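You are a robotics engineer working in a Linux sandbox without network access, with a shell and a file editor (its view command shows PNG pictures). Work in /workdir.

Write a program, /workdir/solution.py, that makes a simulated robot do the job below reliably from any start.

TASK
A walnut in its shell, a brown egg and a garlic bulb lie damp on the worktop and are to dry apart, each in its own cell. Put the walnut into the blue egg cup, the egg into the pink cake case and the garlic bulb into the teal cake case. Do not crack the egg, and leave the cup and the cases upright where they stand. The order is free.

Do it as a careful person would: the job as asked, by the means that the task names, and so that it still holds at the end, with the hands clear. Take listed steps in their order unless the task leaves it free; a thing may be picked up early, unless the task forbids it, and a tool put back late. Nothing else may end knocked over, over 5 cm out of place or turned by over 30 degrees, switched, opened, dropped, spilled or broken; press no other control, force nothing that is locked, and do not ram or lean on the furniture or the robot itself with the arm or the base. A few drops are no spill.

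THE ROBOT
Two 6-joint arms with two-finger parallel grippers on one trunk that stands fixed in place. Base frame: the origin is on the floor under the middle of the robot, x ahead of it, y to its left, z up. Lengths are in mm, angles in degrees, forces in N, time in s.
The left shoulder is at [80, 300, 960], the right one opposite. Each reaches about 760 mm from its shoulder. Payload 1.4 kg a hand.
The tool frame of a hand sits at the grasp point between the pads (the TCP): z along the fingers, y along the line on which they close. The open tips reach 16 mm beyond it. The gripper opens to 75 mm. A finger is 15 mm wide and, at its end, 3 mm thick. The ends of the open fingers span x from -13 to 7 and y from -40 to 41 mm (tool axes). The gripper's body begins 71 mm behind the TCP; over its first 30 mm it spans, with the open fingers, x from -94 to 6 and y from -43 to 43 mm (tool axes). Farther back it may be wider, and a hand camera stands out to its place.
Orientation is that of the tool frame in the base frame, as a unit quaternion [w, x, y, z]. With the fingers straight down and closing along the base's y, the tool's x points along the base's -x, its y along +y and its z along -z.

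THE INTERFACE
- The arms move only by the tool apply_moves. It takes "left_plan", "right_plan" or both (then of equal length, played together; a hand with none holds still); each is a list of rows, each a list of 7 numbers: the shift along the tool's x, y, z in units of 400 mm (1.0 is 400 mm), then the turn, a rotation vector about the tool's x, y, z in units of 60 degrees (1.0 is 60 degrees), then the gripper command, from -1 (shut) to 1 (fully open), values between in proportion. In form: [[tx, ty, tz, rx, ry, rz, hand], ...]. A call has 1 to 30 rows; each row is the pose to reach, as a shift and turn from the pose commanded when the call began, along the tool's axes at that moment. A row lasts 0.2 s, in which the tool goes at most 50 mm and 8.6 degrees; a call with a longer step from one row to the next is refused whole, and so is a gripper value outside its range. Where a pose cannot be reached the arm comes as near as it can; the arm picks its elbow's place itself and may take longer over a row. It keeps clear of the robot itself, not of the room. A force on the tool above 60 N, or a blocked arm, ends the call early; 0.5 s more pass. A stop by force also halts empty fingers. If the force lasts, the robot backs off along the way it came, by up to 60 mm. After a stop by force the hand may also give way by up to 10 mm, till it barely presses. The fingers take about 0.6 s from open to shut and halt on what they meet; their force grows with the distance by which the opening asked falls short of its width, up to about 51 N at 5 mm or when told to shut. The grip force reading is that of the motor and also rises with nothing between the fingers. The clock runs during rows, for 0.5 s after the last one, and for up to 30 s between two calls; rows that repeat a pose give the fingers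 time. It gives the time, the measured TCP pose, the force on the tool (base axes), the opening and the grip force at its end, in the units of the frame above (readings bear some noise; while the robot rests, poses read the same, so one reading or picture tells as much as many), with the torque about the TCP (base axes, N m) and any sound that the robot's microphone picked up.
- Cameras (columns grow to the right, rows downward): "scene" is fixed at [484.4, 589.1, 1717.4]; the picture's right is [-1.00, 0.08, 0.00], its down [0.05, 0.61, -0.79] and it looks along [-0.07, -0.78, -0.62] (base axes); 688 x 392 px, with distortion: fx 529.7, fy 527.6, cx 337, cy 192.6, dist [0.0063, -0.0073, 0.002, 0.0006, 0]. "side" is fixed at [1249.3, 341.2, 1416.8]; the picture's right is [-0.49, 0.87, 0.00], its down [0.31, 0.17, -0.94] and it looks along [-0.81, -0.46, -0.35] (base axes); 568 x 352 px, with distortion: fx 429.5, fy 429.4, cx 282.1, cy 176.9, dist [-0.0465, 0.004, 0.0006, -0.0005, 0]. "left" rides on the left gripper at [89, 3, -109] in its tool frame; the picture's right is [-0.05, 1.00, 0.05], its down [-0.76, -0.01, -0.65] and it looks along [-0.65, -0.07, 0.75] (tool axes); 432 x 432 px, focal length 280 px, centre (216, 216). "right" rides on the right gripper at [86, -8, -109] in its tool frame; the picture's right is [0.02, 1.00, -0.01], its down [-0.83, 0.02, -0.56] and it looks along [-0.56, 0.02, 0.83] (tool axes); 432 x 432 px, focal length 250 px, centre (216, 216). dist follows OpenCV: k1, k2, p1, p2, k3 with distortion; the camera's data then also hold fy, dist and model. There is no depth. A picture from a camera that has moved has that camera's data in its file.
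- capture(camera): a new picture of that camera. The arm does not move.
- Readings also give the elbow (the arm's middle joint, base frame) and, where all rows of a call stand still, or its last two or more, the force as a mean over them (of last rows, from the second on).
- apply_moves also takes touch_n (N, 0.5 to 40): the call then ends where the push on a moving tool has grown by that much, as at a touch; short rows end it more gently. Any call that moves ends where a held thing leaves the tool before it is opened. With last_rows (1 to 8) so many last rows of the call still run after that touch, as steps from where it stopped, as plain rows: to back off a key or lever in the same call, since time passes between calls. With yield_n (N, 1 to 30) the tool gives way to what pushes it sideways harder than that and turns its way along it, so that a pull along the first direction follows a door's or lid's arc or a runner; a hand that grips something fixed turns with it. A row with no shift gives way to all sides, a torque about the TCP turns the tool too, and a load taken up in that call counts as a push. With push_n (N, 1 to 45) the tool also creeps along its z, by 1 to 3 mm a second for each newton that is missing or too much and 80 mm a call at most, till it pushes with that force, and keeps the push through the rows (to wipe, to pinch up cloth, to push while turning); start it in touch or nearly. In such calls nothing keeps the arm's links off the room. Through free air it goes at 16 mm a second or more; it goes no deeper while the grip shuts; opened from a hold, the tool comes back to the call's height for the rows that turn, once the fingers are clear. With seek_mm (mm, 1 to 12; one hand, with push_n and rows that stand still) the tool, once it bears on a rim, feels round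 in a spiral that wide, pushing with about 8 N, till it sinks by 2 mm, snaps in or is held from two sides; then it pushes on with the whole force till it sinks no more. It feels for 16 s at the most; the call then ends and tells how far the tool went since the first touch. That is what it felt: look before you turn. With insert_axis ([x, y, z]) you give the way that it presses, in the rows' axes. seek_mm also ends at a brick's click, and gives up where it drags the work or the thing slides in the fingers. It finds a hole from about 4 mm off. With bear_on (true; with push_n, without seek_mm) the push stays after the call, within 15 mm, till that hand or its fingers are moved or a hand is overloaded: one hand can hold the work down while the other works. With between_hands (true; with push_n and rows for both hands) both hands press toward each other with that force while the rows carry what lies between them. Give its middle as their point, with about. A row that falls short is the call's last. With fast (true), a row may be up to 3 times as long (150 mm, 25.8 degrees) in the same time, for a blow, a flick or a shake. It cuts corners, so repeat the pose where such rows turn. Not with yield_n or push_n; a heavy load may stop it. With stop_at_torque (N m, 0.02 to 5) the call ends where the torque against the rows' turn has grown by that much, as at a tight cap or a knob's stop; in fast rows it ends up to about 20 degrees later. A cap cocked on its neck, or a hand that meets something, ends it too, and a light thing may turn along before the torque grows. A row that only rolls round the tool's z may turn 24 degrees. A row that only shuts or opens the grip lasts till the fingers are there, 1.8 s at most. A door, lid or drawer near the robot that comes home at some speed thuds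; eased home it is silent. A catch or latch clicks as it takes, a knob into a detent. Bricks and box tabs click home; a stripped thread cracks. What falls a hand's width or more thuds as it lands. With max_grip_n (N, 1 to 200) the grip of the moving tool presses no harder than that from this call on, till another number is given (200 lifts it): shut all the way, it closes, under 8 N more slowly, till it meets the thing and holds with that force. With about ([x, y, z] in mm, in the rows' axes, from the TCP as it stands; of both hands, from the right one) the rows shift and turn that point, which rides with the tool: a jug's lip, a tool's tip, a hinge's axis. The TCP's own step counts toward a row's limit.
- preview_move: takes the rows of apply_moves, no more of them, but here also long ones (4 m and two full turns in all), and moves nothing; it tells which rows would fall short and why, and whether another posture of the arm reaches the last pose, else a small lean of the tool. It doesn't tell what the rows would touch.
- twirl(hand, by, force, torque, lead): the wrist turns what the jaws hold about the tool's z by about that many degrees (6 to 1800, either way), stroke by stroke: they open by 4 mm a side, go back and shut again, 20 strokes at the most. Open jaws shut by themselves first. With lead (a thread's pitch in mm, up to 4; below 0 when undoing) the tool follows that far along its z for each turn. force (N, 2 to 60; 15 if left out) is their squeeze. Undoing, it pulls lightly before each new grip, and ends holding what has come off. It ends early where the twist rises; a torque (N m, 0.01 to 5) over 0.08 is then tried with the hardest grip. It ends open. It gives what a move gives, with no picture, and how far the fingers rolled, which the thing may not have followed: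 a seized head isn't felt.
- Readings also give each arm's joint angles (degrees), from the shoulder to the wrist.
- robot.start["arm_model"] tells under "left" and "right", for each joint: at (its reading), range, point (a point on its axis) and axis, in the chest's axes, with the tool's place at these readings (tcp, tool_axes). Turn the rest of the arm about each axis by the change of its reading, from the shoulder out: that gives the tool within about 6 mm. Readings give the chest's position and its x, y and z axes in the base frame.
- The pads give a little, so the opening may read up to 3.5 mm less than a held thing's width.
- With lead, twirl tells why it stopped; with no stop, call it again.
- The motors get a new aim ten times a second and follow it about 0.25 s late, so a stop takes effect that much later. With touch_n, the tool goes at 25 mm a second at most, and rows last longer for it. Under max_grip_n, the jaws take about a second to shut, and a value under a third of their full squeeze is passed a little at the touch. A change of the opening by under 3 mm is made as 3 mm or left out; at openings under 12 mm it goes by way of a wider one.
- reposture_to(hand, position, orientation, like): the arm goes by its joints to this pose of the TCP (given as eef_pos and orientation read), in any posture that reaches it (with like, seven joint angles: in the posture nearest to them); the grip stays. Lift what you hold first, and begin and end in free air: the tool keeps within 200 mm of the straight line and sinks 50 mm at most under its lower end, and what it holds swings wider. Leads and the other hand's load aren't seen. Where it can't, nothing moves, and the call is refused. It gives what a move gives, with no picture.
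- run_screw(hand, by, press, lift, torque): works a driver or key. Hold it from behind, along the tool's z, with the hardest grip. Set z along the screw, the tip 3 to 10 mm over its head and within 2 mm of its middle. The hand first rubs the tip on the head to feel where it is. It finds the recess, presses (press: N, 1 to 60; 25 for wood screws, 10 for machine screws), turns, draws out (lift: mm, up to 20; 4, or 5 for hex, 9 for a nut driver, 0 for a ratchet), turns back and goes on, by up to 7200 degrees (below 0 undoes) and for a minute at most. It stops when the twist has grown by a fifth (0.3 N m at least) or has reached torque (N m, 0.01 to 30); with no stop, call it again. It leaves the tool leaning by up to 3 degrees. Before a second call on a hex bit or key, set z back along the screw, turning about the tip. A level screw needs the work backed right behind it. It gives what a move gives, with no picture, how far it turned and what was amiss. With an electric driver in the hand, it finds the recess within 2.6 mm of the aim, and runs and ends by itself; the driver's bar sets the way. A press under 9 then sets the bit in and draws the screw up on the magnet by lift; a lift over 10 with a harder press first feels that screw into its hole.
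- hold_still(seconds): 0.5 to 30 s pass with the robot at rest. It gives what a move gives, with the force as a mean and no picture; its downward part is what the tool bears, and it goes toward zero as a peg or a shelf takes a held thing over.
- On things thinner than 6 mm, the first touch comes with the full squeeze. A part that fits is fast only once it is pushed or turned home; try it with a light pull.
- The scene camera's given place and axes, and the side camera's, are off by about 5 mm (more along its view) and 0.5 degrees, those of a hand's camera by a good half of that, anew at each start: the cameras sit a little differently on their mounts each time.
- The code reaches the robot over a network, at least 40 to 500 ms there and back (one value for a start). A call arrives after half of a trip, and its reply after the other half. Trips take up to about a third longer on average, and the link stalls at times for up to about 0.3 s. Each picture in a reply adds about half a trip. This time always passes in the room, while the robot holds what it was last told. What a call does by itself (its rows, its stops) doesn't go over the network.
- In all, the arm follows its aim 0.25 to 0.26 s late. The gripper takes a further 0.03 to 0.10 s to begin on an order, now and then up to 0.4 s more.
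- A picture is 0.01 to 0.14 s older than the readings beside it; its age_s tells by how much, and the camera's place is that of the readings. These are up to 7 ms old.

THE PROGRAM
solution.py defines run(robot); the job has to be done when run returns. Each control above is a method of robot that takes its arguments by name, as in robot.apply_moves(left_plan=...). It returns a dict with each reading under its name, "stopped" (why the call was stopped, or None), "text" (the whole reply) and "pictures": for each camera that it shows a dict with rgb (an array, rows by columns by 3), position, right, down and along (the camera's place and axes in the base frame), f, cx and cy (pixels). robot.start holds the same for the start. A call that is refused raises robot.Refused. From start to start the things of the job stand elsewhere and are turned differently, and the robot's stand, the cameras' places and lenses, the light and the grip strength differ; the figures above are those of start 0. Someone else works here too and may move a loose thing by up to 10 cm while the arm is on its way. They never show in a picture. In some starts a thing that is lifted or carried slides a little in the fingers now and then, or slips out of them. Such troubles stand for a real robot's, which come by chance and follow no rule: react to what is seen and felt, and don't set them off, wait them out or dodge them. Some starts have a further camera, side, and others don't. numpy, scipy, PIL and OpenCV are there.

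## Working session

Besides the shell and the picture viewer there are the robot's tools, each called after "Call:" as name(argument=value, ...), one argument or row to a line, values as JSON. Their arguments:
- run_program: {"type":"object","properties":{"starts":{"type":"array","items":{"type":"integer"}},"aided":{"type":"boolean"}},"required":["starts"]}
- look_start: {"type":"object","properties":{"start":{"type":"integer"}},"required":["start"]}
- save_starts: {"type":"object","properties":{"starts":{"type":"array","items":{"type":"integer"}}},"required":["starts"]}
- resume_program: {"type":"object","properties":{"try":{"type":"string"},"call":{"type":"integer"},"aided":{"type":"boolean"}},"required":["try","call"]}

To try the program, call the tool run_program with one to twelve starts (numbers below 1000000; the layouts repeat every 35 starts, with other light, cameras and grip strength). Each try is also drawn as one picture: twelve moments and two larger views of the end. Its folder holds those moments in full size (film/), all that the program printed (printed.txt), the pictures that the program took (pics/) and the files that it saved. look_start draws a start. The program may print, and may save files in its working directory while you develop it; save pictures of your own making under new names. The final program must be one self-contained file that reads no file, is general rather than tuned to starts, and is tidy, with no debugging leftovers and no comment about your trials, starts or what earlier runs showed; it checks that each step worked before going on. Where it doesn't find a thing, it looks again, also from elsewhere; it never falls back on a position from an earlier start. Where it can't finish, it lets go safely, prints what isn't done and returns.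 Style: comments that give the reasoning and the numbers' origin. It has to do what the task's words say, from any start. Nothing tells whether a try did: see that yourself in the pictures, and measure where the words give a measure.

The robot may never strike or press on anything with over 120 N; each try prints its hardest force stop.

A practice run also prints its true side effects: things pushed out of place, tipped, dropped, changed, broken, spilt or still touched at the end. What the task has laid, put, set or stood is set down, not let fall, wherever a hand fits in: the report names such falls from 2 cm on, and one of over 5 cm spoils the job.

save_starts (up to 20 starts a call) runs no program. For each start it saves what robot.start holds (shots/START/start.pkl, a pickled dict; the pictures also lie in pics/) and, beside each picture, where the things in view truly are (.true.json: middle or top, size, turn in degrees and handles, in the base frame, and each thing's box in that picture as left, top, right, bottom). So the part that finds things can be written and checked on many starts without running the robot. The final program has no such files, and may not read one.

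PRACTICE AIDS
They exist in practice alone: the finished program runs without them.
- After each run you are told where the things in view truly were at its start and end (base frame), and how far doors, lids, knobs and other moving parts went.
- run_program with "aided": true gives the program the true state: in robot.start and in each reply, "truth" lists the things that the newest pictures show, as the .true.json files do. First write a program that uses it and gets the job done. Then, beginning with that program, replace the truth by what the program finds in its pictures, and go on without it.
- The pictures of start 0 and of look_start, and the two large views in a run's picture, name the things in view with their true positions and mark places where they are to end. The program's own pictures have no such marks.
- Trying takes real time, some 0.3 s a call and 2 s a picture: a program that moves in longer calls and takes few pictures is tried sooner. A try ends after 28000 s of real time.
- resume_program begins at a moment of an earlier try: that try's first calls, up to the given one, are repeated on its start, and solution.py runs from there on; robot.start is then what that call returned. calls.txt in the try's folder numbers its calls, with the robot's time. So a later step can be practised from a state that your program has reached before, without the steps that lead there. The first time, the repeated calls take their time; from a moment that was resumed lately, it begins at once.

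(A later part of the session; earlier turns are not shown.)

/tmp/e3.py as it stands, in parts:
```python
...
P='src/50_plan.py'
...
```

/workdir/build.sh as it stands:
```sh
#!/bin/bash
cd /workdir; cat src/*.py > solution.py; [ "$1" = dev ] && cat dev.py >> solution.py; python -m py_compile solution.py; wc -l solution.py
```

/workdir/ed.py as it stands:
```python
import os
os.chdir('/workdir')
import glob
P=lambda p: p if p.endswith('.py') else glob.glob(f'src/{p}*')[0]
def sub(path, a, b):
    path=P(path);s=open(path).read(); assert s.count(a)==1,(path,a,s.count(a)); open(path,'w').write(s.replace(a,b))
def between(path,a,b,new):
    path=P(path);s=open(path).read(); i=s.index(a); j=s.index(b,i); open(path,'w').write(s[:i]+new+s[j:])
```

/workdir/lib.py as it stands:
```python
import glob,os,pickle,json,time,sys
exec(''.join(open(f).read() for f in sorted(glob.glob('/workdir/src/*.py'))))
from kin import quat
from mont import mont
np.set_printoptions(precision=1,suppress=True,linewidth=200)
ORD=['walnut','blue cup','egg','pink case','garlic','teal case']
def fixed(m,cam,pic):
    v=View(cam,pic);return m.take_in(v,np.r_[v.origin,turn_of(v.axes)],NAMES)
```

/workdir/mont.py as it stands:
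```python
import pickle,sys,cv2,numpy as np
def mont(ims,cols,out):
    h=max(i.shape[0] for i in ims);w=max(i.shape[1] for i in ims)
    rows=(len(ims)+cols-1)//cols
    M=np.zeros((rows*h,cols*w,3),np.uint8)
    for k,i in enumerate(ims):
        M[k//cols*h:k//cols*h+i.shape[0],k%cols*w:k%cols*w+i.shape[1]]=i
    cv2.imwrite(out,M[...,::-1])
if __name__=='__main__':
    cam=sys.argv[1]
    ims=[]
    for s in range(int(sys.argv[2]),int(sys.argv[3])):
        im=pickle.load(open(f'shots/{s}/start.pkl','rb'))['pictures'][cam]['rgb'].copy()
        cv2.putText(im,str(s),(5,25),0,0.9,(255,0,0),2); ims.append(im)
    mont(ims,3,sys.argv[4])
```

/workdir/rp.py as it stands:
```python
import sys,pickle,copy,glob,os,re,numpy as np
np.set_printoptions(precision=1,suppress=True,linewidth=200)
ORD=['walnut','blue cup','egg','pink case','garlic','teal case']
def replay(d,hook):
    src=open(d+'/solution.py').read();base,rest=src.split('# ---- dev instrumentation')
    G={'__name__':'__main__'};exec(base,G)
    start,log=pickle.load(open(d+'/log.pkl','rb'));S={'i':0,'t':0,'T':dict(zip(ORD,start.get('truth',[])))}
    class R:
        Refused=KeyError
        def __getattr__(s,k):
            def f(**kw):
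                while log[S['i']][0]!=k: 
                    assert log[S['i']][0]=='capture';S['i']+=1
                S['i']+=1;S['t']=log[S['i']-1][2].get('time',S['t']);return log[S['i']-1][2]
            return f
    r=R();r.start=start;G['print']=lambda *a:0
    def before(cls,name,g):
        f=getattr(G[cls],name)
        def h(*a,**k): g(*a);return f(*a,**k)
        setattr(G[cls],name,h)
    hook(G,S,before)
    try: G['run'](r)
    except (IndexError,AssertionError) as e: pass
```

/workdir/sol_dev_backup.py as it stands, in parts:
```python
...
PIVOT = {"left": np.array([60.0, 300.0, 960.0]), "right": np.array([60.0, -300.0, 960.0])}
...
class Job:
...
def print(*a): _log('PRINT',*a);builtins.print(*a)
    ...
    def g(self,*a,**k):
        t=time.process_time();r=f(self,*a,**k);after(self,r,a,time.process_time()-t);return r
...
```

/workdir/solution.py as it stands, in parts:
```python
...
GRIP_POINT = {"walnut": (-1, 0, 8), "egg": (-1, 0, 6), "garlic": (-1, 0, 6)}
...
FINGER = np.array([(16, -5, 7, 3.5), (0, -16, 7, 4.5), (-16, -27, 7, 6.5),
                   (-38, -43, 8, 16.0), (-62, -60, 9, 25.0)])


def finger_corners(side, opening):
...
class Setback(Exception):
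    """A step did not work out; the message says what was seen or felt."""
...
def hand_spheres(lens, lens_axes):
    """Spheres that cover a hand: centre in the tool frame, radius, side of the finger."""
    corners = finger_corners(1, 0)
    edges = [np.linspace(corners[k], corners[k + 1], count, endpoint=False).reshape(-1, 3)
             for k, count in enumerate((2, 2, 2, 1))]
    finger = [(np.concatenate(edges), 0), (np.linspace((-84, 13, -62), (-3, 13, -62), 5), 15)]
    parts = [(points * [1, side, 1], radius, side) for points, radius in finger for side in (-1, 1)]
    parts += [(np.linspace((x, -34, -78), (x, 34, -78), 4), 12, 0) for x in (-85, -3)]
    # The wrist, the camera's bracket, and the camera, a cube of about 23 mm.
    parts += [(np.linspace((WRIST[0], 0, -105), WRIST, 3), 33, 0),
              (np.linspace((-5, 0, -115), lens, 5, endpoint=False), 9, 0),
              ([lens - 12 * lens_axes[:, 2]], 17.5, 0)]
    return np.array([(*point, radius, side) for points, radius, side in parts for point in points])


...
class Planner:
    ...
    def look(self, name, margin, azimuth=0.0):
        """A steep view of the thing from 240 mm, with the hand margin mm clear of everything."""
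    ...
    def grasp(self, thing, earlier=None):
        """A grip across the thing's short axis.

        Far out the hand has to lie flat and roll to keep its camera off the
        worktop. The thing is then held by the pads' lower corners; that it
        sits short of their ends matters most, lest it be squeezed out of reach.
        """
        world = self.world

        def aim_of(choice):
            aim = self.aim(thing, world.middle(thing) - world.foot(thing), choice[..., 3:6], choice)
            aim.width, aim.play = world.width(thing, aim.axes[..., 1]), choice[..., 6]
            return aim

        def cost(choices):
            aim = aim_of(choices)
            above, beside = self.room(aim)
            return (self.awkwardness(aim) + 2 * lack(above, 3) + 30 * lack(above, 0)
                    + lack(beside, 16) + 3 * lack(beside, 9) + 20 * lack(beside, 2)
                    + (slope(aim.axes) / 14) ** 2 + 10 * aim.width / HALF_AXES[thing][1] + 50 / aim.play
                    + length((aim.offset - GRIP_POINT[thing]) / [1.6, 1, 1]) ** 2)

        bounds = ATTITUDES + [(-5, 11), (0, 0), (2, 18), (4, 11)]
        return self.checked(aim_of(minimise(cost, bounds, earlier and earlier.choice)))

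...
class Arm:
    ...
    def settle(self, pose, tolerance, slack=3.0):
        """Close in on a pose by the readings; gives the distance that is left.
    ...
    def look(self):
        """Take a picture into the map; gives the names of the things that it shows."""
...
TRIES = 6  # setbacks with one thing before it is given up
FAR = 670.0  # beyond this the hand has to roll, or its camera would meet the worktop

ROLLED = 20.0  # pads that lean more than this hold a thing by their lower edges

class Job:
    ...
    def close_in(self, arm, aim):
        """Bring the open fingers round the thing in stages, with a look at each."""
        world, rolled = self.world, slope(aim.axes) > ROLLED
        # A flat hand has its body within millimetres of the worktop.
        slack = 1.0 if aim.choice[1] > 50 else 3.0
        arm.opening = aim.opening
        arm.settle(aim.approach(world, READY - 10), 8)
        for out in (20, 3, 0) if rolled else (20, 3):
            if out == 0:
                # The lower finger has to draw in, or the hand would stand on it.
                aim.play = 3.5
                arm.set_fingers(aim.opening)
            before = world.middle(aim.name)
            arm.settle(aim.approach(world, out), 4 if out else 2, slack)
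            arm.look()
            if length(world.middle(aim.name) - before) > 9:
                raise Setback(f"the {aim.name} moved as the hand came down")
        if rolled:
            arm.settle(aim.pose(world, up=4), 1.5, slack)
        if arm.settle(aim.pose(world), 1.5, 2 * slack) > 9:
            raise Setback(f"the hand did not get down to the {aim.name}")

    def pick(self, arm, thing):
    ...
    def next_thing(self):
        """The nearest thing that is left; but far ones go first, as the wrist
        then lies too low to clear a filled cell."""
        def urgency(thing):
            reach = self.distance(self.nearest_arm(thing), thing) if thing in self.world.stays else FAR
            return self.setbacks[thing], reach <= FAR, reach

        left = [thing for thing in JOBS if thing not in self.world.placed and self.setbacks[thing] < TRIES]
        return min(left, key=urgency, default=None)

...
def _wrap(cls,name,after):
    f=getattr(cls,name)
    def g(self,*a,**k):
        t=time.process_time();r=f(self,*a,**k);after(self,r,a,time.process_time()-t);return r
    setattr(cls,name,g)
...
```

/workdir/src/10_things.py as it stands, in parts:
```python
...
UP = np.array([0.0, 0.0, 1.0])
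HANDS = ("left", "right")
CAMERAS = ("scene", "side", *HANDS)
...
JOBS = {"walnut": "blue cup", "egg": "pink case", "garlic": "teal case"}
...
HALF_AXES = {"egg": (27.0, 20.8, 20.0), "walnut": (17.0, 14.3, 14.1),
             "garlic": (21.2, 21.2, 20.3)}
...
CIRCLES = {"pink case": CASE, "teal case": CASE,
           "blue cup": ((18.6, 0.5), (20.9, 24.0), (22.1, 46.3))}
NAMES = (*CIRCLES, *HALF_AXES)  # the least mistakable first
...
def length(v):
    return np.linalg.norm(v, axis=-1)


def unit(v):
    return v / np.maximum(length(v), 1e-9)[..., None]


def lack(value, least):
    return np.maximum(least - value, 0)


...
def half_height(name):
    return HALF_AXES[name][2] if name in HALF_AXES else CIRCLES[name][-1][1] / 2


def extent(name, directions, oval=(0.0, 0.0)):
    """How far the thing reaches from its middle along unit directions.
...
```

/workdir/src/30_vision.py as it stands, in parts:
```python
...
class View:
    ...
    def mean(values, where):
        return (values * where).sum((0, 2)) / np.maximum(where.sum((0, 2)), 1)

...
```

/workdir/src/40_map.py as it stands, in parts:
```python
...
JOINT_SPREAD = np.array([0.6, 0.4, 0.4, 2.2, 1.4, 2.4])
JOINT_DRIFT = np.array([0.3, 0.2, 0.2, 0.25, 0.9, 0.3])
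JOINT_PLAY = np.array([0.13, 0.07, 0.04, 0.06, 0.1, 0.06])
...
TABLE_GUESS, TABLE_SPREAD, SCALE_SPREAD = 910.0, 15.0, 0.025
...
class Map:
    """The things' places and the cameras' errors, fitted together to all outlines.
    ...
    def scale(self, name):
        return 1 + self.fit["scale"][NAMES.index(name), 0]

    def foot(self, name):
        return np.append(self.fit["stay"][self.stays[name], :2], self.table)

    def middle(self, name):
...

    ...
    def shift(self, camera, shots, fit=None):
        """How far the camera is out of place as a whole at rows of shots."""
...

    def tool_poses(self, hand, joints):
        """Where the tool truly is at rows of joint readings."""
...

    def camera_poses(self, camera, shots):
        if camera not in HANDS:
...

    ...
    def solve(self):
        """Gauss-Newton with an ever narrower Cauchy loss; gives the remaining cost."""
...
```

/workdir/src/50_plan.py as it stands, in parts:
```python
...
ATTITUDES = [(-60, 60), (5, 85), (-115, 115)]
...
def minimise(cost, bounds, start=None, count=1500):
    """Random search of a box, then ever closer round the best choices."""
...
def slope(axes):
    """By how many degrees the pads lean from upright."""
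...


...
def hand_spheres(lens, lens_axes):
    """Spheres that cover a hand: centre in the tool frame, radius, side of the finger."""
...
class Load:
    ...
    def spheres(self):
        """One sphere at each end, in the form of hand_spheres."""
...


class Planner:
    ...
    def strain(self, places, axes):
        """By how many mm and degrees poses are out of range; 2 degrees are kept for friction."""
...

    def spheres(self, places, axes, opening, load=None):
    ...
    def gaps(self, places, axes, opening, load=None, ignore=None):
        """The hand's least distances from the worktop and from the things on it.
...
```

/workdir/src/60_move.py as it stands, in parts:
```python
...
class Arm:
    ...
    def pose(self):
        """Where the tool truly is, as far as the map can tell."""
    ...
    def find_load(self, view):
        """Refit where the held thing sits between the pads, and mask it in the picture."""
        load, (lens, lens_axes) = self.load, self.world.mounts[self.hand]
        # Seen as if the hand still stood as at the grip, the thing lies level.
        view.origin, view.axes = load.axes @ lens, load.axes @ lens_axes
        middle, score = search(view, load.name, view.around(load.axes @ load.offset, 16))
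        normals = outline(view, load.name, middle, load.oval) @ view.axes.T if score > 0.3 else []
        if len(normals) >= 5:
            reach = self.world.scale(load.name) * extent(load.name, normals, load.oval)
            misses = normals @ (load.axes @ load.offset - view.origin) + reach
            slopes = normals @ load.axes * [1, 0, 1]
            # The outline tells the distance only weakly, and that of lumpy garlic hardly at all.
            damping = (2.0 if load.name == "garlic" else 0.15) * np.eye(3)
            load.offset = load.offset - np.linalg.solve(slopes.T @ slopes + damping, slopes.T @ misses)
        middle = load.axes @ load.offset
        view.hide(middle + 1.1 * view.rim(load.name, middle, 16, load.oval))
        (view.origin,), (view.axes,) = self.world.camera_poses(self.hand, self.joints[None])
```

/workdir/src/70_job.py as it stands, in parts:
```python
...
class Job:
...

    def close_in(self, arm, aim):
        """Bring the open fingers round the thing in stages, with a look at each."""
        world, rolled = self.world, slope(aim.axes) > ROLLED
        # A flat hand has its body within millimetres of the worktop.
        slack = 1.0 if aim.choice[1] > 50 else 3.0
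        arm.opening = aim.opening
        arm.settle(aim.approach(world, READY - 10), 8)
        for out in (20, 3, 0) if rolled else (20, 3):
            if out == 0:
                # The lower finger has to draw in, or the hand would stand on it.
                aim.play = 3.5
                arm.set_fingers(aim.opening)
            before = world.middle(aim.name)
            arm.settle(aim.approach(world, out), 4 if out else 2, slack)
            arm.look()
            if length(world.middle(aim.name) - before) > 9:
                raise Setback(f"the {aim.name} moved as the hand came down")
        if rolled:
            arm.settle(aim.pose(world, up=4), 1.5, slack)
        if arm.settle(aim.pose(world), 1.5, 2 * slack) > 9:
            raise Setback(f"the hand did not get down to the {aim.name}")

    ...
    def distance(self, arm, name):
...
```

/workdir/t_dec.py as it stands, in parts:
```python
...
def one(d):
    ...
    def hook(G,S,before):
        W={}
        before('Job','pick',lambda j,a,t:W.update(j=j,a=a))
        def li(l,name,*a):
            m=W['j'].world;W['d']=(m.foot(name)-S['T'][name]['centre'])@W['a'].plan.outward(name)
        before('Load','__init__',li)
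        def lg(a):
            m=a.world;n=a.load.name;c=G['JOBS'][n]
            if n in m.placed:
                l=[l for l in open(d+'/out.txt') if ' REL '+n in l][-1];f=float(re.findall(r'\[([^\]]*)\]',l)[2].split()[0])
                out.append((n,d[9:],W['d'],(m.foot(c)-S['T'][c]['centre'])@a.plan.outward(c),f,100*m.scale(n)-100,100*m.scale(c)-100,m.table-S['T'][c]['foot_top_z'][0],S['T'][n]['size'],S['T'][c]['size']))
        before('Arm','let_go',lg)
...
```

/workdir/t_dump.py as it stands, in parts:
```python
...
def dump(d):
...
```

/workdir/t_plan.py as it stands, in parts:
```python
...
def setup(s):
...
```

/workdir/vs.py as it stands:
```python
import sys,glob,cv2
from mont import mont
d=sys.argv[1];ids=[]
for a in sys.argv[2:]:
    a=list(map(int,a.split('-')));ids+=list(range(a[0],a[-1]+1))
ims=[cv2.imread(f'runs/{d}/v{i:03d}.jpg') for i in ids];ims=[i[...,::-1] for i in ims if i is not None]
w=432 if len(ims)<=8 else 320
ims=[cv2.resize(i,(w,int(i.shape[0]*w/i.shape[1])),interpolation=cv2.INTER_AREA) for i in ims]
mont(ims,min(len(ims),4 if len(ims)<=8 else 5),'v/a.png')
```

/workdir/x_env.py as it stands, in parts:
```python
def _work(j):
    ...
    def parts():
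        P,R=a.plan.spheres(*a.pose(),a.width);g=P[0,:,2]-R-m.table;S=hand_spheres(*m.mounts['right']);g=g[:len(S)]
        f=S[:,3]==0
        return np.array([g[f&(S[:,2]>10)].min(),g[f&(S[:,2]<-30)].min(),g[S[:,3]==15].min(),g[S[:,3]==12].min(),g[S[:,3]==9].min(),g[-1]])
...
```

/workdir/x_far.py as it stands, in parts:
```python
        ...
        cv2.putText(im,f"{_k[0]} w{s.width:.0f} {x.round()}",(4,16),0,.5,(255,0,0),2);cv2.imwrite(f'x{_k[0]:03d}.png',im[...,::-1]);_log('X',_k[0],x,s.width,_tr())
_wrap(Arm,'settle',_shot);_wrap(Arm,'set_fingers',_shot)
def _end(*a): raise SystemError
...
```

```bash
cd /workdir && cat > t_snap.py <<'E'
from rp import *
def one(d):
    out=[]
    def hook(G,S,before):
        W={}
        before('Job','pick',lambda j,a,t:W.update(j=j,a=a))
        def li(l,name,*a): W['g']=(copy.deepcopy(W['j'].world.__dict__),W['a'].joints)
        before('Load','__init__',li)
        def lg(a):
            m=a.world;n=a.load.name;c=G['JOBS'][n]
            if n in m.placed:
                l=[l for l in open(d+'/out.txt') if ' REL '+n in l][-1];f=np.array(re.findall(r'\[([^\]]*)\]',l)[0].split(),float)
                out.append(dict(n=n,d=d,hand=a.hand,g=W['g'],r=(copy.deepcopy(m.__dict__),a.joints),true=f,T=S['T']))
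        before('Arm','let_go',lg)
    replay(d,hook);return out
if __name__=='__main__':
    from multiprocessing import Pool
    pickle.dump(sum(Pool(2).map(one,[d for p in sys.argv[1:] for d in sorted(glob.glob('runs/'+p+'*'))]),[]),open('snap.pkl','wb'))
E
cat > t_sn2.py <<'E'
from lib import *
import lib
Z=pickle.load(open('snap.pkl','rb'))
def ev(a):
    e,ch=a;old={k:copy.deepcopy(getattr(lib,k)) for k in ch}
    for k,v in ch.items(): setattr(lib,k,{**old[k],**v} if isinstance(v,dict) else v)
    M=[]
    for dct,q in(e['g'],e['r']):
        m=Map();m.__dict__=copy.deepcopy(dct);m.solve();M.append(m)
    n=e['n'];P=lambda m,q:[x[0] for x in m.tool_poses(e['hand'],q)]
    p,A=P(M[0],e['g'][1]);o1=(M[0].middle(n)-p)@A*[1,0,1]
    m=M[1];m.stays[n]=M[0].stays[n];p,A=P(m,e['g'][1]);o2=(m.middle(n)-p)@A*[1,0,1]
    p,A=P(m,e['r'][1]);f=m.foot(JOBS[n]);o=unit((f-PIVOT[e['hand']])*[1,1,0]);B=np.array([o,np.cross(UP,o),UP])
    for k,v in old.items(): setattr(lib,k,v)
    return np.r_[B@(p+A@o1-f)-e['true'],(B@(p+A@o2-f)-e['true'])[0]]
from multiprocessing import Pool
def test(**ch):
    R=np.array(pool.map(ev,[(e,ch) for e in Z]));print(ch)
    for n in JOBS:
        r=R[[e['n']==n for e in Z]];print('  ',n,len(r),r.mean(0),r.std(0),np.abs(r).max(0))
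    return R
pool=Pool(2)
if __name__=='__main__':
    test()
    test(HALF_AXES={'walnut':(17.5,14.7,14.5)})
    test(HALF_AXES={'walnut':(17,14.3,13.6)})
    test(SCALE_SPREAD=.05)
    test(SCALE_SPREAD=.012)
E
export OMP_NUM_THREADS=1; python t_snap.py 027 025 019_start1[35789] 019_start20 019_start136; time python t_sn2.py
```

```text
multiprocessing.pool.RemoteTraceback: 
"""
Traceback (most recent call last):
  File "/workdir/t_sn2.py", line 9, in ev
    m=Map();m.__dict__=copy.deepcopy(dct);m.solve();M.append(m)
                                          ~~~~~~~^^
  File "<string>", line 543, in solve
  File "<string>", line 521, in misfit
  File "<string>", line 478, in shift
ValueError: cannot reshape array of size 3 into shape (2,3)
"""

The above exception was the direct cause of the following exception:

Traceback (most recent call last):
  File "/workdir/t_sn2.py", line 24, in <module>
    test()
    ~~~~^^
  File "/workdir/t_sn2.py", line 18, in test
    R=np.array(pool.map(ev,[(e,ch) for e in Z]));print(ch)
               ~~~~~~~~^^^^^^^^^^^^^^^^^^^^^^^^
ValueError: cannot reshape array of size 3 into shape (2,3)

real	0m3.581s
user	0m5.515s
sys	0m0.162s
```

```bash
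cd /workdir && sed -i "s/m.solve();M.append(m)/c=m.fit['camera'];m.fit['camera']=np.c_[c,np.zeros((4,7-c.shape[1]))];m.solve();M.append(m)/" t_sn2.py; export OMP_NUM_THREADS=1; time python t_sn2.py
```

```text
{}
   walnut 20 [-3.2 -0.8  0.4 -3.3] [2.5 0.9 2.5 2.3] [8.6 2.3 4.9 8.6]
   egg 22 [-1.5 -0.1  0.3 -1.4] [2.8 1.4 1.5 2.6] [7.  3.6 3.4 6. ]
   garlic 22 [ 0.   0.  -0.5 -0.2] [2.6 1.8 1.6 2.2] [6.1 4.3 4.2 5.8]
{'HALF_AXES': {'walnut': (17.5, 14.7, 14.5)}}
   walnut 20 [-3.1 -0.8  0.4 -3.3] [2.5 0.9 2.5 2.3] [8.6 2.4 4.9 8.6]
   egg 22 [-1.5 -0.1  0.3 -1.4] [2.8 1.4 1.5 2.6] [6.9 3.6 3.5 5.9]
   garlic 22 [-0.   0.  -0.4 -0.2] [2.6 1.8 1.6 2.2] [6.2 4.3 4.2 5.7]
{'HALF_AXES': {'walnut': (17, 14.3, 13.6)}}
   walnut 20 [-3.1 -0.8  0.3 -3.1] [2.6 0.9 2.5 2.3] [8.2 2.3 4.9 8.3]
   egg 22 [-1.6 -0.   0.3 -1.5] [2.7 1.4 1.5 2.5] [7.1 3.5 3.5 6. ]
   garlic 22 [ 0.   0.1 -0.5 -0.1] [2.6 1.8 1.6 2.3] [6.  4.1 4.3 5.8]
{'SCALE_SPREAD': 0.05}
   walnut 20 [-3.2 -0.8  0.4 -3.3] [2.5 0.9 2.5 2.3] [8.5 2.4 5.1 8.6]
   egg 22 [-1.5 -0.1  0.3 -1.4] [2.7 1.4 1.5 2.6] [6.6 3.6 3.6 5.8]
   garlic 22 [ 0.1  0.1 -0.6 -0.1] [2.8 1.8 1.6 2.3] [7.8 4.2 4.2 5.8]
{'SCALE_SPREAD': 0.012}
   walnut 20 [-3.3 -0.8  0.3 -3.4] [2.6 0.9 2.4 2.3] [8.7 2.3 4.6 8.7]
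   egg 22 [-1.5 -0.   0.3 -1.5] [2.9 1.4 1.5 2.6] [7.5 3.5 3.4 6.4]
   garlic 22 [-0.3 -0.  -0.2 -0.4] [2.5 1.8 1.6 2.3] [5.4 4.4 4.2 5.7]
real	0m22.113s
user	0m42.339s
sys	0m0.525s
```

```bash
cd /workdir && grep -h "fingers (0,)" runs/027*/out.txt | grep -v "fingers (0,) [34]" | cut -c1-100 | head -12; cat > t_sn3.py <<'E'
from t_sn2 import *
test(CIRCLES={'blue cup':((16,0.5),(20.9,24),(22.1,46.3))})
test(CIRCLES={'blue cup':((18.6,0.5),(20.9,24),(22.1,48.3))})
test(JOINT_DRIFT=np.array([.3,.4,.4,.5,.9,.3]))
test(JOINT_DRIFT=np.array([.3,.1,.1,.12,.9,.3]))
test(JOINT_PLAY=np.array([0.13, 0.14, 0.08, 0.15, 0.1, 0.06]))
test(JOINT_SPREAD=np.array([0.6, 0.8, 0.8, 2.2, 1.4, 2.4]))
E
export OMP_NUM_THREADS=1; python t_sn3.py
```

```text
101   fingers (0,) 27.5 15.3 tcp [683.5 -76.4  20. ] lnut@693,-78,14/1
180   fingers (0,) 28.7 15.5 tcp [ 613.7 -279.9   18.1] lnut@619,-275,14/0
113   fingers (0,) 29.8 15.7 tcp [619.3 -61.   21. ] lnut@630,-58,14/0
130   fingers (0,) 25.9 12.0 tcp [613.5 -59.   21.6] lnut@624,-58,17/0
74   fingers (0,) 29.1 13.4 tcp [580.9 105.1  17.7] 
126   fingers (0,) 29.8 13.9 tcp [ 596.2 -141.2   18.3] lnut@612,-140,14/1
26   fingers (0,) 50.5 13.4 tcp [ 707.  -105.2   16.1] egg@717,-110,21/1
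112   fingers (0,) 25.9 10.6 tcp [588.1 -89.1  17.8] lnut@604,-86,14/0
80   fingers (0,) 28.6 17.0 tcp [ 556.7 -116.3   20.3] lnut@567,-112,14/0
97   fingers (0,) 28.5 16.3 tcp [539.8 -26.6  18.5] lnut@546,-23,14/0
33   fingers (0,) 52.6 15.7 tcp [369.6 920.1  21.7] egg@365,922,19/1
{'CIRCLES': {'blue cup': ((16, 0.5), (20.9, 24), (22.1, 46.3))}}
   walnut 20 [-1.6 -0.6  1.2 -1.5] [2.5 1.  2.3 2.4] [6.4 2.3 5.3 6.5]
   egg 22 [-1.6 -0.1  0.3 -1.6] [2.8 1.4 1.5 2.6] [7.2 3.6 3.5 6.2]
   garlic 22 [ 0.  -0.  -0.6 -0.2] [2.6 1.8 1.6 2.3] [6.  4.7 4.2 6.1]
{'CIRCLES': {'blue cup': ((18.6, 0.5), (20.9, 24), (22.1, 48.3))}}
   walnut 20 [-2.9 -0.8  0.6 -2.9] [2.6 1.  2.5 2.3] [8.  2.3 5.  8.1]
   egg 22 [-1.5 -0.1  0.3 -1.5] [2.8 1.4 1.5 2.6] [7.  3.6 3.5 5.9]
   garlic 22 [ 0.   0.  -0.5 -0.2] [2.6 1.8 1.6 2.2] [6.2 4.4 4.2 5.8]
{'JOINT_DRIFT': array([0.3, 0.4, 0.4, 0.5, 0.9, 0.3])}
   walnut 20 [-3.3 -0.8  0.5 -3.4] [2.6 1.  2.5 2.3] [8.6 2.4 5.  8.5]
   egg 22 [-1.7 -0.1  0.4 -1.6] [2.7 1.4 1.6 2.6] [7.6 3.6 3.8 6.7]
   garlic 22 [ 0.2  0.  -0.6  0.1] [2.7 1.8 1.6 2.4] [6.5 4.2 4.2 5.7]
{'JOINT_DRIFT': array([0.3, 0.1, 0.1, 0.1, 0.9, 0.3])}
   walnut 20 [-3.1 -0.8  0.3 -3.3] [2.5 0.9 2.5 2.3] [8.4 2.3 4.7 8.7]
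   egg 22 [-1.4 -0.1  0.2 -1.3] [2.9 1.4 1.5 2.6] [6.6 3.5 3.2 5.7]
   garlic 22 [-0.1  0.  -0.3 -0.4] [2.5 1.8 1.7 2.1] [5.5 4.4 4.4 5.7]
{'JOINT_PLAY': array([0.1, 0.1, 0.1, 0.1, 0.1, 0.1])}
   walnut 20 [-2.9 -0.7  0.1 -3. ] [2.6 1.1 2.3 2.4] [8.2 2.4 4.7 8.7]
   egg 22 [-1.5 -0.1  0.2 -1.3] [2.9 1.4 1.7 2.6] [7.6 3.5 3.7 6.2]
   garlic 22 [ 0.1  0.1 -0.5  0. ] [2.7 1.8 1.6 2.4] [6.  4.1 4.4 6.3]
{'JOINT_SPREAD': array([0.6, 0.8, 0.8, 2.2, 1.4, 2.4])}
   walnut 20 [-3.2 -0.8  0.4 -3.3] [2.5 0.9 2.5 2.3] [8.5 2.3 5.4 8.6]
   egg 22 [-1.6 -0.1  0.4 -1.5] [2.7 1.4 1.5 2.5] [7.  3.5 3.5 6. ]
   garlic 22 [ 0.2  0.  -0.5  0. ] [2.6 1.8 1.6 2.3] [5.7 4.2 3.9 5.7]
```

```bash
cd /workdir && cat > t_sn4.py <<'E'
from lib import *
Z=pickle.load(open('snap.pkl','rb'));Z=list({e['d']:e for e in Z}.values());R={n:[] for n in NAMES}
for e in Z:
    m=Map();m.__dict__=copy.deepcopy(e['r'][0]);c=m.fit['camera'];m.fit['camera']=np.c_[c,np.zeros((4,7-c.shape[1]))]
    for (s,st),N in m.outlines.items():
        cam=m.cameras[s]
        if cam not in HANDS: continue
        (o,),(A,)=m.camera_poses(cam,(m.shots+m.fit['error'])[s][None]);o=o+m.shift(cam,m.shots[s]);n=NAMES[m.kinds[st]];N=N@A.T
        f=np.r_[m.fit['stay'][st,:2],m.table]-o
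        r=N@f+m.scale(n)*(extent(n,N,m.fit['stay'][st,2:])+half_height(n)*N[:,2])+m.fit['camera'][CAMERAS.index(cam),0]*length(f)
        R[n]+=list(np.c_[N[:,2],r,0*r+length(f)])
for n,r in R.items():
    r=np.array(r);b=np.digitize(r[:,0],np.arange(-.8,1,.2))
    for k in(r[:,2]<200,r[:,2]>200): print(f'{n:10}',k.sum(),np.array([np.median(r[k&(b==i),1]) for i in range(10)]))
E
python t_sn4.py 2>/dev/null; grep "VIEW.* right .b" runs/027_start29/out.txt | cut -c1-30 | tr '\n' ' '
```

```text
pink case  447 [-0.1 -0.   0.  -0.2  0.   0.   0.  -0.  -0.1 -0.2]
pink case  1407 [-0.1  0.1  0.  -0.1 -0.1  0.1  0.1  0.  -0.  -0.1]
teal case  300 [-0.   0.1 -0.  -0.2 -0.1  0.   0.1 -0.2 -0.1 -0.3]
teal case  1725 [ 0.   0.2  0.1 -0.1 -0.1  0.1  0.1  0.   0.  -0. ]
blue cup   461 [ 0.4  0.   0.   0.1 -0.1 -0.2 -0.1  0.  -0.  -0.3]
blue cup   1573 [ 0.3  0.1  0.  -0.  -0.1 -0.1  0.   0.1  0.  -0.1]
egg        1649 [-0.2 -0.1  0.1  0.   0.1  0.1 -0.  -0.  -0.   0.1]
egg        2749 [-0.4 -0.2  0.   0.1  0.1  0.1 -0.1 -0.1 -0.   0. ]
walnut     1566 [-0.2 -0.  -0.3 -0.2 -0.3  0.   0.2  0.3  0.1 -0.3]
walnut     2507 [ 0.1 -0.1 -0.1 -0.2 -0.1  0.   0.2  0.3  0.1 -0.1]
garlic     1179 [-0.7 -1.  -0.3  0.3  0.8  0.4 -0.1 -0.2 -0.   0.7]
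garlic     910 [-0.  -1.  -0.7  0.5  0.4  0.  -0.3 -0.3  0.   0.2]
8 VIEW 5 right .b.pg. table 90 67 VIEW 20 right .bep.. table  97 VIEW 29 right wb.... table  118 VIEW 36 right .b.... table 
```

```bash
cd /workdir && cat > t_sn5.py <<'E'
from lib import *
import lib
Z=pickle.load(open('snap.pkl','rb'));Z=list({e['d']:e for e in Z if e['n']=='walnut'}.values())
def f(c):
    lib.CIRCLES['blue cup']=c;t=0
    for e in Z:
        m=Map();m.__dict__=copy.deepcopy(e['r'][0]);k=m.fit['camera'];m.fit['camera']=np.c_[k,np.zeros((4,7-k.shape[1]))];t+=m.solve()
    return c,round(t)
from multiprocessing import Pool
for r in Pool(2).map(f,[((a,.5),(b,h),(22.1,t)) for a,b,h,t in((18.6,20.9,24,46.3),(17.5,20.9,24,46.3),(16.5,20.9,24,46.3),(17.5,20.9,18,46.3),(16.5,20.5,15,46.3),(17.5,20.5,15,46.3),(17.5,20.5,15,47.3),(17.5,20.5,15,45.3),(18,21.3,24,46.3),(17.5,21.3,24,46.3))]):print(r)
E
OMP_NUM_THREADS=1 python t_sn5.py; python vs.py 027_start29 29-36
```

```text
(((18.6, 0.5), (20.9, 24), (22.1, 46.3)), 4819)
(((17.5, 0.5), (20.9, 24), (22.1, 46.3)), 4844)
(((16.5, 0.5), (20.9, 24), (22.1, 46.3)), 5011)
(((17.5, 0.5), (20.9, 18), (22.1, 46.3)), 4852)
(((16.5, 0.5), (20.5, 15), (22.1, 46.3)), 5013)
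(((17.5, 0.5), (20.5, 15), (22.1, 46.3)), 4848)
(((17.5, 0.5), (20.5, 15), (22.1, 47.3)), 4830)
(((17.5, 0.5), (20.5, 15), (22.1, 45.3)), 4897)
(((18, 0.5), (21.3, 24), (22.1, 46.3)), 4809)
(((17.5, 0.5), (21.3, 24), (22.1, 46.3)), 4845)
```

View /workdir/v/a.png

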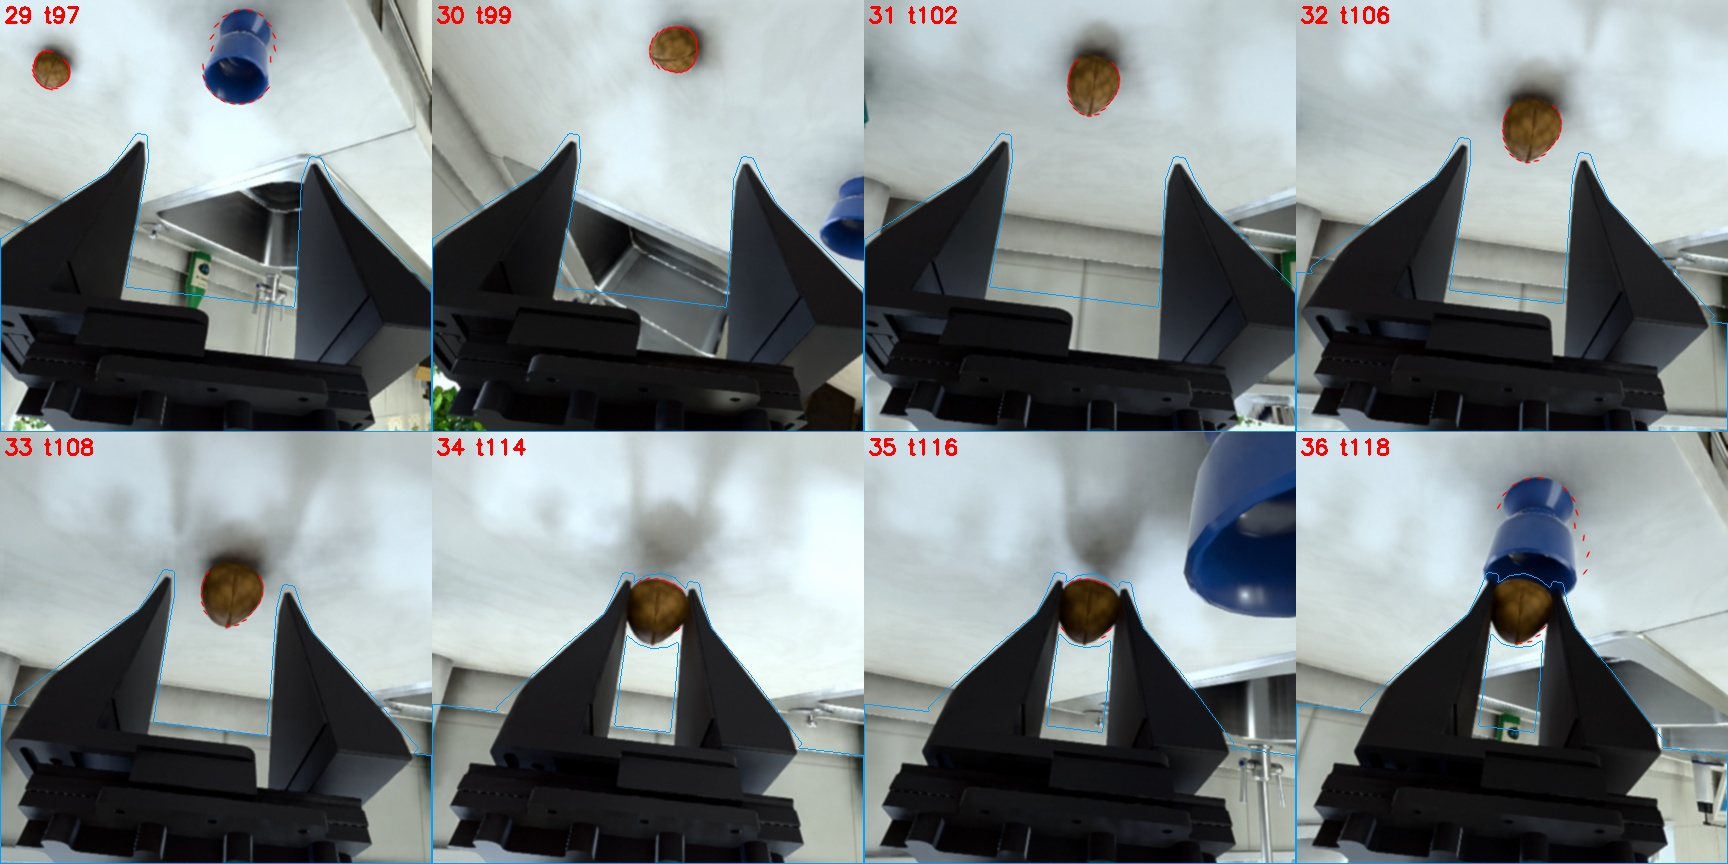

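```bash
cd /workdir && python - <<'E'
from ed import *
sub('10','((18.6, 0.5), (20.9, 24.0), (22.1, 46.3))','((17.8, 0.5), (21.1, 24.0), (22.1, 46.8))')
sub('60','''            # The outline tells the distance only weakly, and that of lumpy garlic hardly at all.
            damping = (2.0 if load.name == "garlic" else 0.15) * np.eye(3)
''','''            # The outline tells the distance only weakly, and that of an uneven egg or bulb hardly at all.
            damping = (0.2 if load.name == "walnut" else 2.0) * np.eye(3)
''')
E
cat > t_att.py <<'E'
from rp import *
def one(d):
    out=[]
    def hook(G,S,before):
        W={}
        before('Job','close_in',lambda j,a,aim:W.update(aim=aim))
        def sf(a,o):
            aim=W['aim'];m=a.world
            if o==0 and not a.load and aim.choice[1]>50:
                p,A=a.pose();P,R=a.plan.spheres(p,A,a.width);H=G['hand_spheres'](*m.mounts[a.hand]);g=(P[0,:,2]-R-m.table)[:len(H)];f=H[:,3]==0
                out.append((d[9:],aim.name,aim.choice[:3],'tilt',np.degrees(np.arccos(-A[2,2])).round(1),'slope',np.r_[G['slope'](aim.axes),G['slope'](A)],'gaps',np.array([g[f&(H[:,2]>10)].min(),g[H[:,3]==15].min(),g[H[:,3]==12].min(),g[-1]]),(m.middle(aim.name)-p)@A,'lead',a.command-a.joints,'elbow',a.joints[2].round(),'T',round(m.table-S['T']['egg']['foot_top_z'][0],1)))
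        before('Arm','set_fingers',sf)
    replay(d,hook);return out
if __name__=='__main__':
    from multiprocessing import Pool
    for o in sum(Pool(2).map(one,sorted(glob.glob('runs/'+sys.argv[1]+'*'))),[]): print(*o)
E
OMP_NUM_THREADS=1 python t_att.py 025 | sed 's/  */ /g'
```

```text
start121 egg [ 3.1 56. -5.2] tilt 56.1 slope [4.3 4.5] gaps [ 3.5 39.5 52.6 1.7] [-2.5 0.2 6. ] lead [ 0. 0.6 0.2 -0.7 -0.1 -0.1] elbow 41.0 T 1.6
start121 walnut [ 23.1 76.1 -63.5] tilt 77.9 slope [60.3 61.9] gaps [3.5 0.7 5. 5. ] [14.1 6.4 18. ] lead [-0.1 1.3 0.4 0. 0.2 -0. ] elbow 28.0 T 2.8
start16 egg [ 0.9 55.1 -10.1] tilt 55.7 slope [8.3 8.2] gaps [ 3.2 39. 52.9 2.1] [ 0.1 -0.1 5.6] lead [-0.2 0.6 -0.3 0.2 0.2 -0.1] elbow 40.0 T 1.2
start16 walnut [ 14.6 73.8 -61.9] tilt 74.6 slope [57.9 58.5] gaps [2.2 4.3 9. 4.7] [11.5 4.6 18.8] lead [-0.3 1. 1.3 -1.1 -0.3 -0.1] elbow 26.0 T -1.1
start51 egg [ 0.9 55.2 -6.3] tilt 55.4 slope [5.2 5.1] gaps [ 3.8 40.4 53.8 1.6] [-0.7 -0.5 4.6] lead [ 0.2 0.5 0.1 0. 0.3 -0.1] elbow 40.0 T 0.8
start51 walnut [ 20.4 76. -62.2] tilt 76.9 slope [59.1 59.7] gaps [1.6 0.6 4.8 3.3] [14.1 3.7 15.4] lead [-0.2 0.9 0.5 0.8 -0.1 -0.2] elbow 23.0 T 1.5
start86 egg [ 2.2 55.8 -5.3] tilt 55.7 slope [4.4 4.5] gaps [ 2.8 39.2 52.5 2. ] [-2.2 -0.1 4.8] lead [ 0.1 -1.1 0.2 0.2 -0.1 -0.2] elbow 42.0 T -0.2
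start86 walnut [ 21.4 76.1 -62.5] tilt 76.8 slope [59.4 60. ] gaps [2.6 1.7 5.7 4.7] [14.8 3.9 17. ] lead [-0.3 1.6 -0.4 0.7 0. -0.1] elbow 26.0 T 0.2
```

```bash
cd /workdir && cat > t_par.py <<'E'
from t_plan import *
import lib
for s in(16,31):
  j,m=setup(s);del m.stays['egg'];a=j.arms[1];P=a.plan;H=hand_spheres(*m.mounts['right']);print(m.mounts['right'][0],j.distance(a,'walnut'))
  for x in((7,8,9,10,11,13) if s==16 else (2,3,4,5,6,7)):
    def aim_of(c):
        return P.aim('walnut',14.1*UP,c[...,3:6],c)
    def cost(c):
        g=aim_of(c);p=g.pose(m);Q,R=P.spheres(*p,29.);h=(Q[...,2]-R-m.table-np.where(R>0,2.5,.5)).min(1)
        return 20*P.strain(*p)+30*lack(h,0)+c[:,5]
    g=aim_of(minimise(cost,ATTITUDES+[(x,x),(0,0),(0,40)],count=4000));print(g.choice,slope(g.axes).round(),P.gaps(*g.pose(m),29.,ignore='walnut').T)
E
python t_par.py
```

```text
[  77.    -3.2 -108.5] 777.6226591348789
[ 14.7  72.9 -59.3   7.    0.   20.1] 55.0 [[ 0.5 22.7]]
[ 12.8  73.3 -60.    8.    0.   19. ] 56.0 [[ 0.5 19.3]]
[ 15.3  73.6 -60.5   9.    0.   18. ] 57.0 [[ 0.6 21.9]]
[ 13.9  73.9 -61.1  10.    0.   16.7] 57.0 [[ 0.5 19. ]]
[ 14.9  74.2 -61.9  11.    0.   15.6] 58.0 [[ 0.5 19.5]]
[ 16.6  74.5 -63.5  13.    0.   14. ] 60.0 [[ 0.6 20.6]]
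[  79.2   -2.2 -109.7] 744.7314952383846
[ 14.8  56.9 -90.5   2.    0.   18.8] 57.0 [[ 0.5 36.1]]
[  9.6  65.  -45.5   3.    0.   17.4] 40.0 [[ 0.5 42.6]]
[ 11.5  65.2 -46.2   4.    0.   16.3] 41.0 [[ 0.6 41.6]]
[ 12.6  65.7 -46.7   5.    0.   15. ] 42.0 [[ 0.5 40.4]]
[ 13.8  65.9 -47.2   6.    0.   13.7] 42.0 [[ 0.5 39.7]]
[ 12.7  66.1 -47.9   7.    0.   12.8] 43.0 [[ 0.6 39.8]]
```

```bash
cd /workdir && python - <<'E'
from ed import *
sub('50','(-3, 13, -62), 5), 15)]','(-3, 13, -62), 5), 18)]')
sub('50','lens_axes[:, 2]], 17.5, 0)','lens_axes[:, 2]], 18, 0)')
sub('50','''        worktop. The thing is then held by the pads' lower corners; that it
        sits short of their ends matters most, lest it be squeezed out of reach.
''','''        worktop. The thing is then held by the pads' lower corners alone.
''')
sub('50','length((aim.offset - GRIP_POINT[thing]) / [1.6, 1, 1]) ** 2','length(aim.offset - GRIP_POINT[thing]) ** 2')
sub('50','[(-5, 11), (0, 0), (2, 18), (4, 11)]','[(-5, 9), (0, 0), (2, 20), (4, 11)]')
sub('70','''        if arm.settle(aim.pose(world), 1.5, 2 * slack) > 9:
            raise Setback(f"the hand did not get down to the {aim.name}")
''','''        if arm.settle(aim.pose(world), 1.5, slack if rolled else 2 * slack) > 9:
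            raise Setback(f"the hand did not get down to the {aim.name}")
        if rolled:
            arm.look()
            place, axes = arm.pose()
            beyond = ((world.middle(aim.name) - place) @ axes - PAD_CORNER) @ unit(np.array([3, 0, 2]))
            # 5 mm off its middle, a walnut's shell slants by 20 degrees: it would be squeezed out of reach.
            if beyond > 5 + 0.5 * self.setbacks[aim.name]:
                raise Setback(f"the {aim.name} lies {beyond:.0f} mm beyond the pads' corners")
''')
sub('20','''                   (-38, -43, 8, 16.0), (-62, -60, 9, 25.0)])
''','''                   (-38, -43, 8, 16.0), (-62, -60, 9, 25.0)])
PAD_CORNER = (7, 0, 16)  # the one that comes nearest to the worktop
''')
sub('70','''FAR = 670.0  # beyond this the hand has to roll, or its camera would meet the worktop

''','''FAR = 660.0  # beyond this the hand has to lie flat to get there
''')
sub('70','return self.setbacks[thing], reach <= FAR, reach','return self.setbacks[thing] // 3, reach <= FAR, reach')
sub('70','''        """The nearest thing that is left; but far ones go first, as the wrist
        then lies too low to clear a filled cell."""''','''        """The nearest thing that is left, for up to three tries in a row.

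        Far ones go first, as the wrist then lies too low to clear a filled cell.
        """''')
E
sed -i 's/^TRIES=2/TRIES=3/' x_far.py; cat >> x_far.py <<'E'
_wrap(Job,'recover',lambda s,*a:_end() if s.setbacks['walnut']>=3 else 0)
E
./build.sh dev; cat x_far.py >> solution.py; sed -i 's/H\[:,3\]==15/(H[:,3]>14)\&(H[:,4]!=0)/' t_att.py
```

```text
1456 solution.py
```

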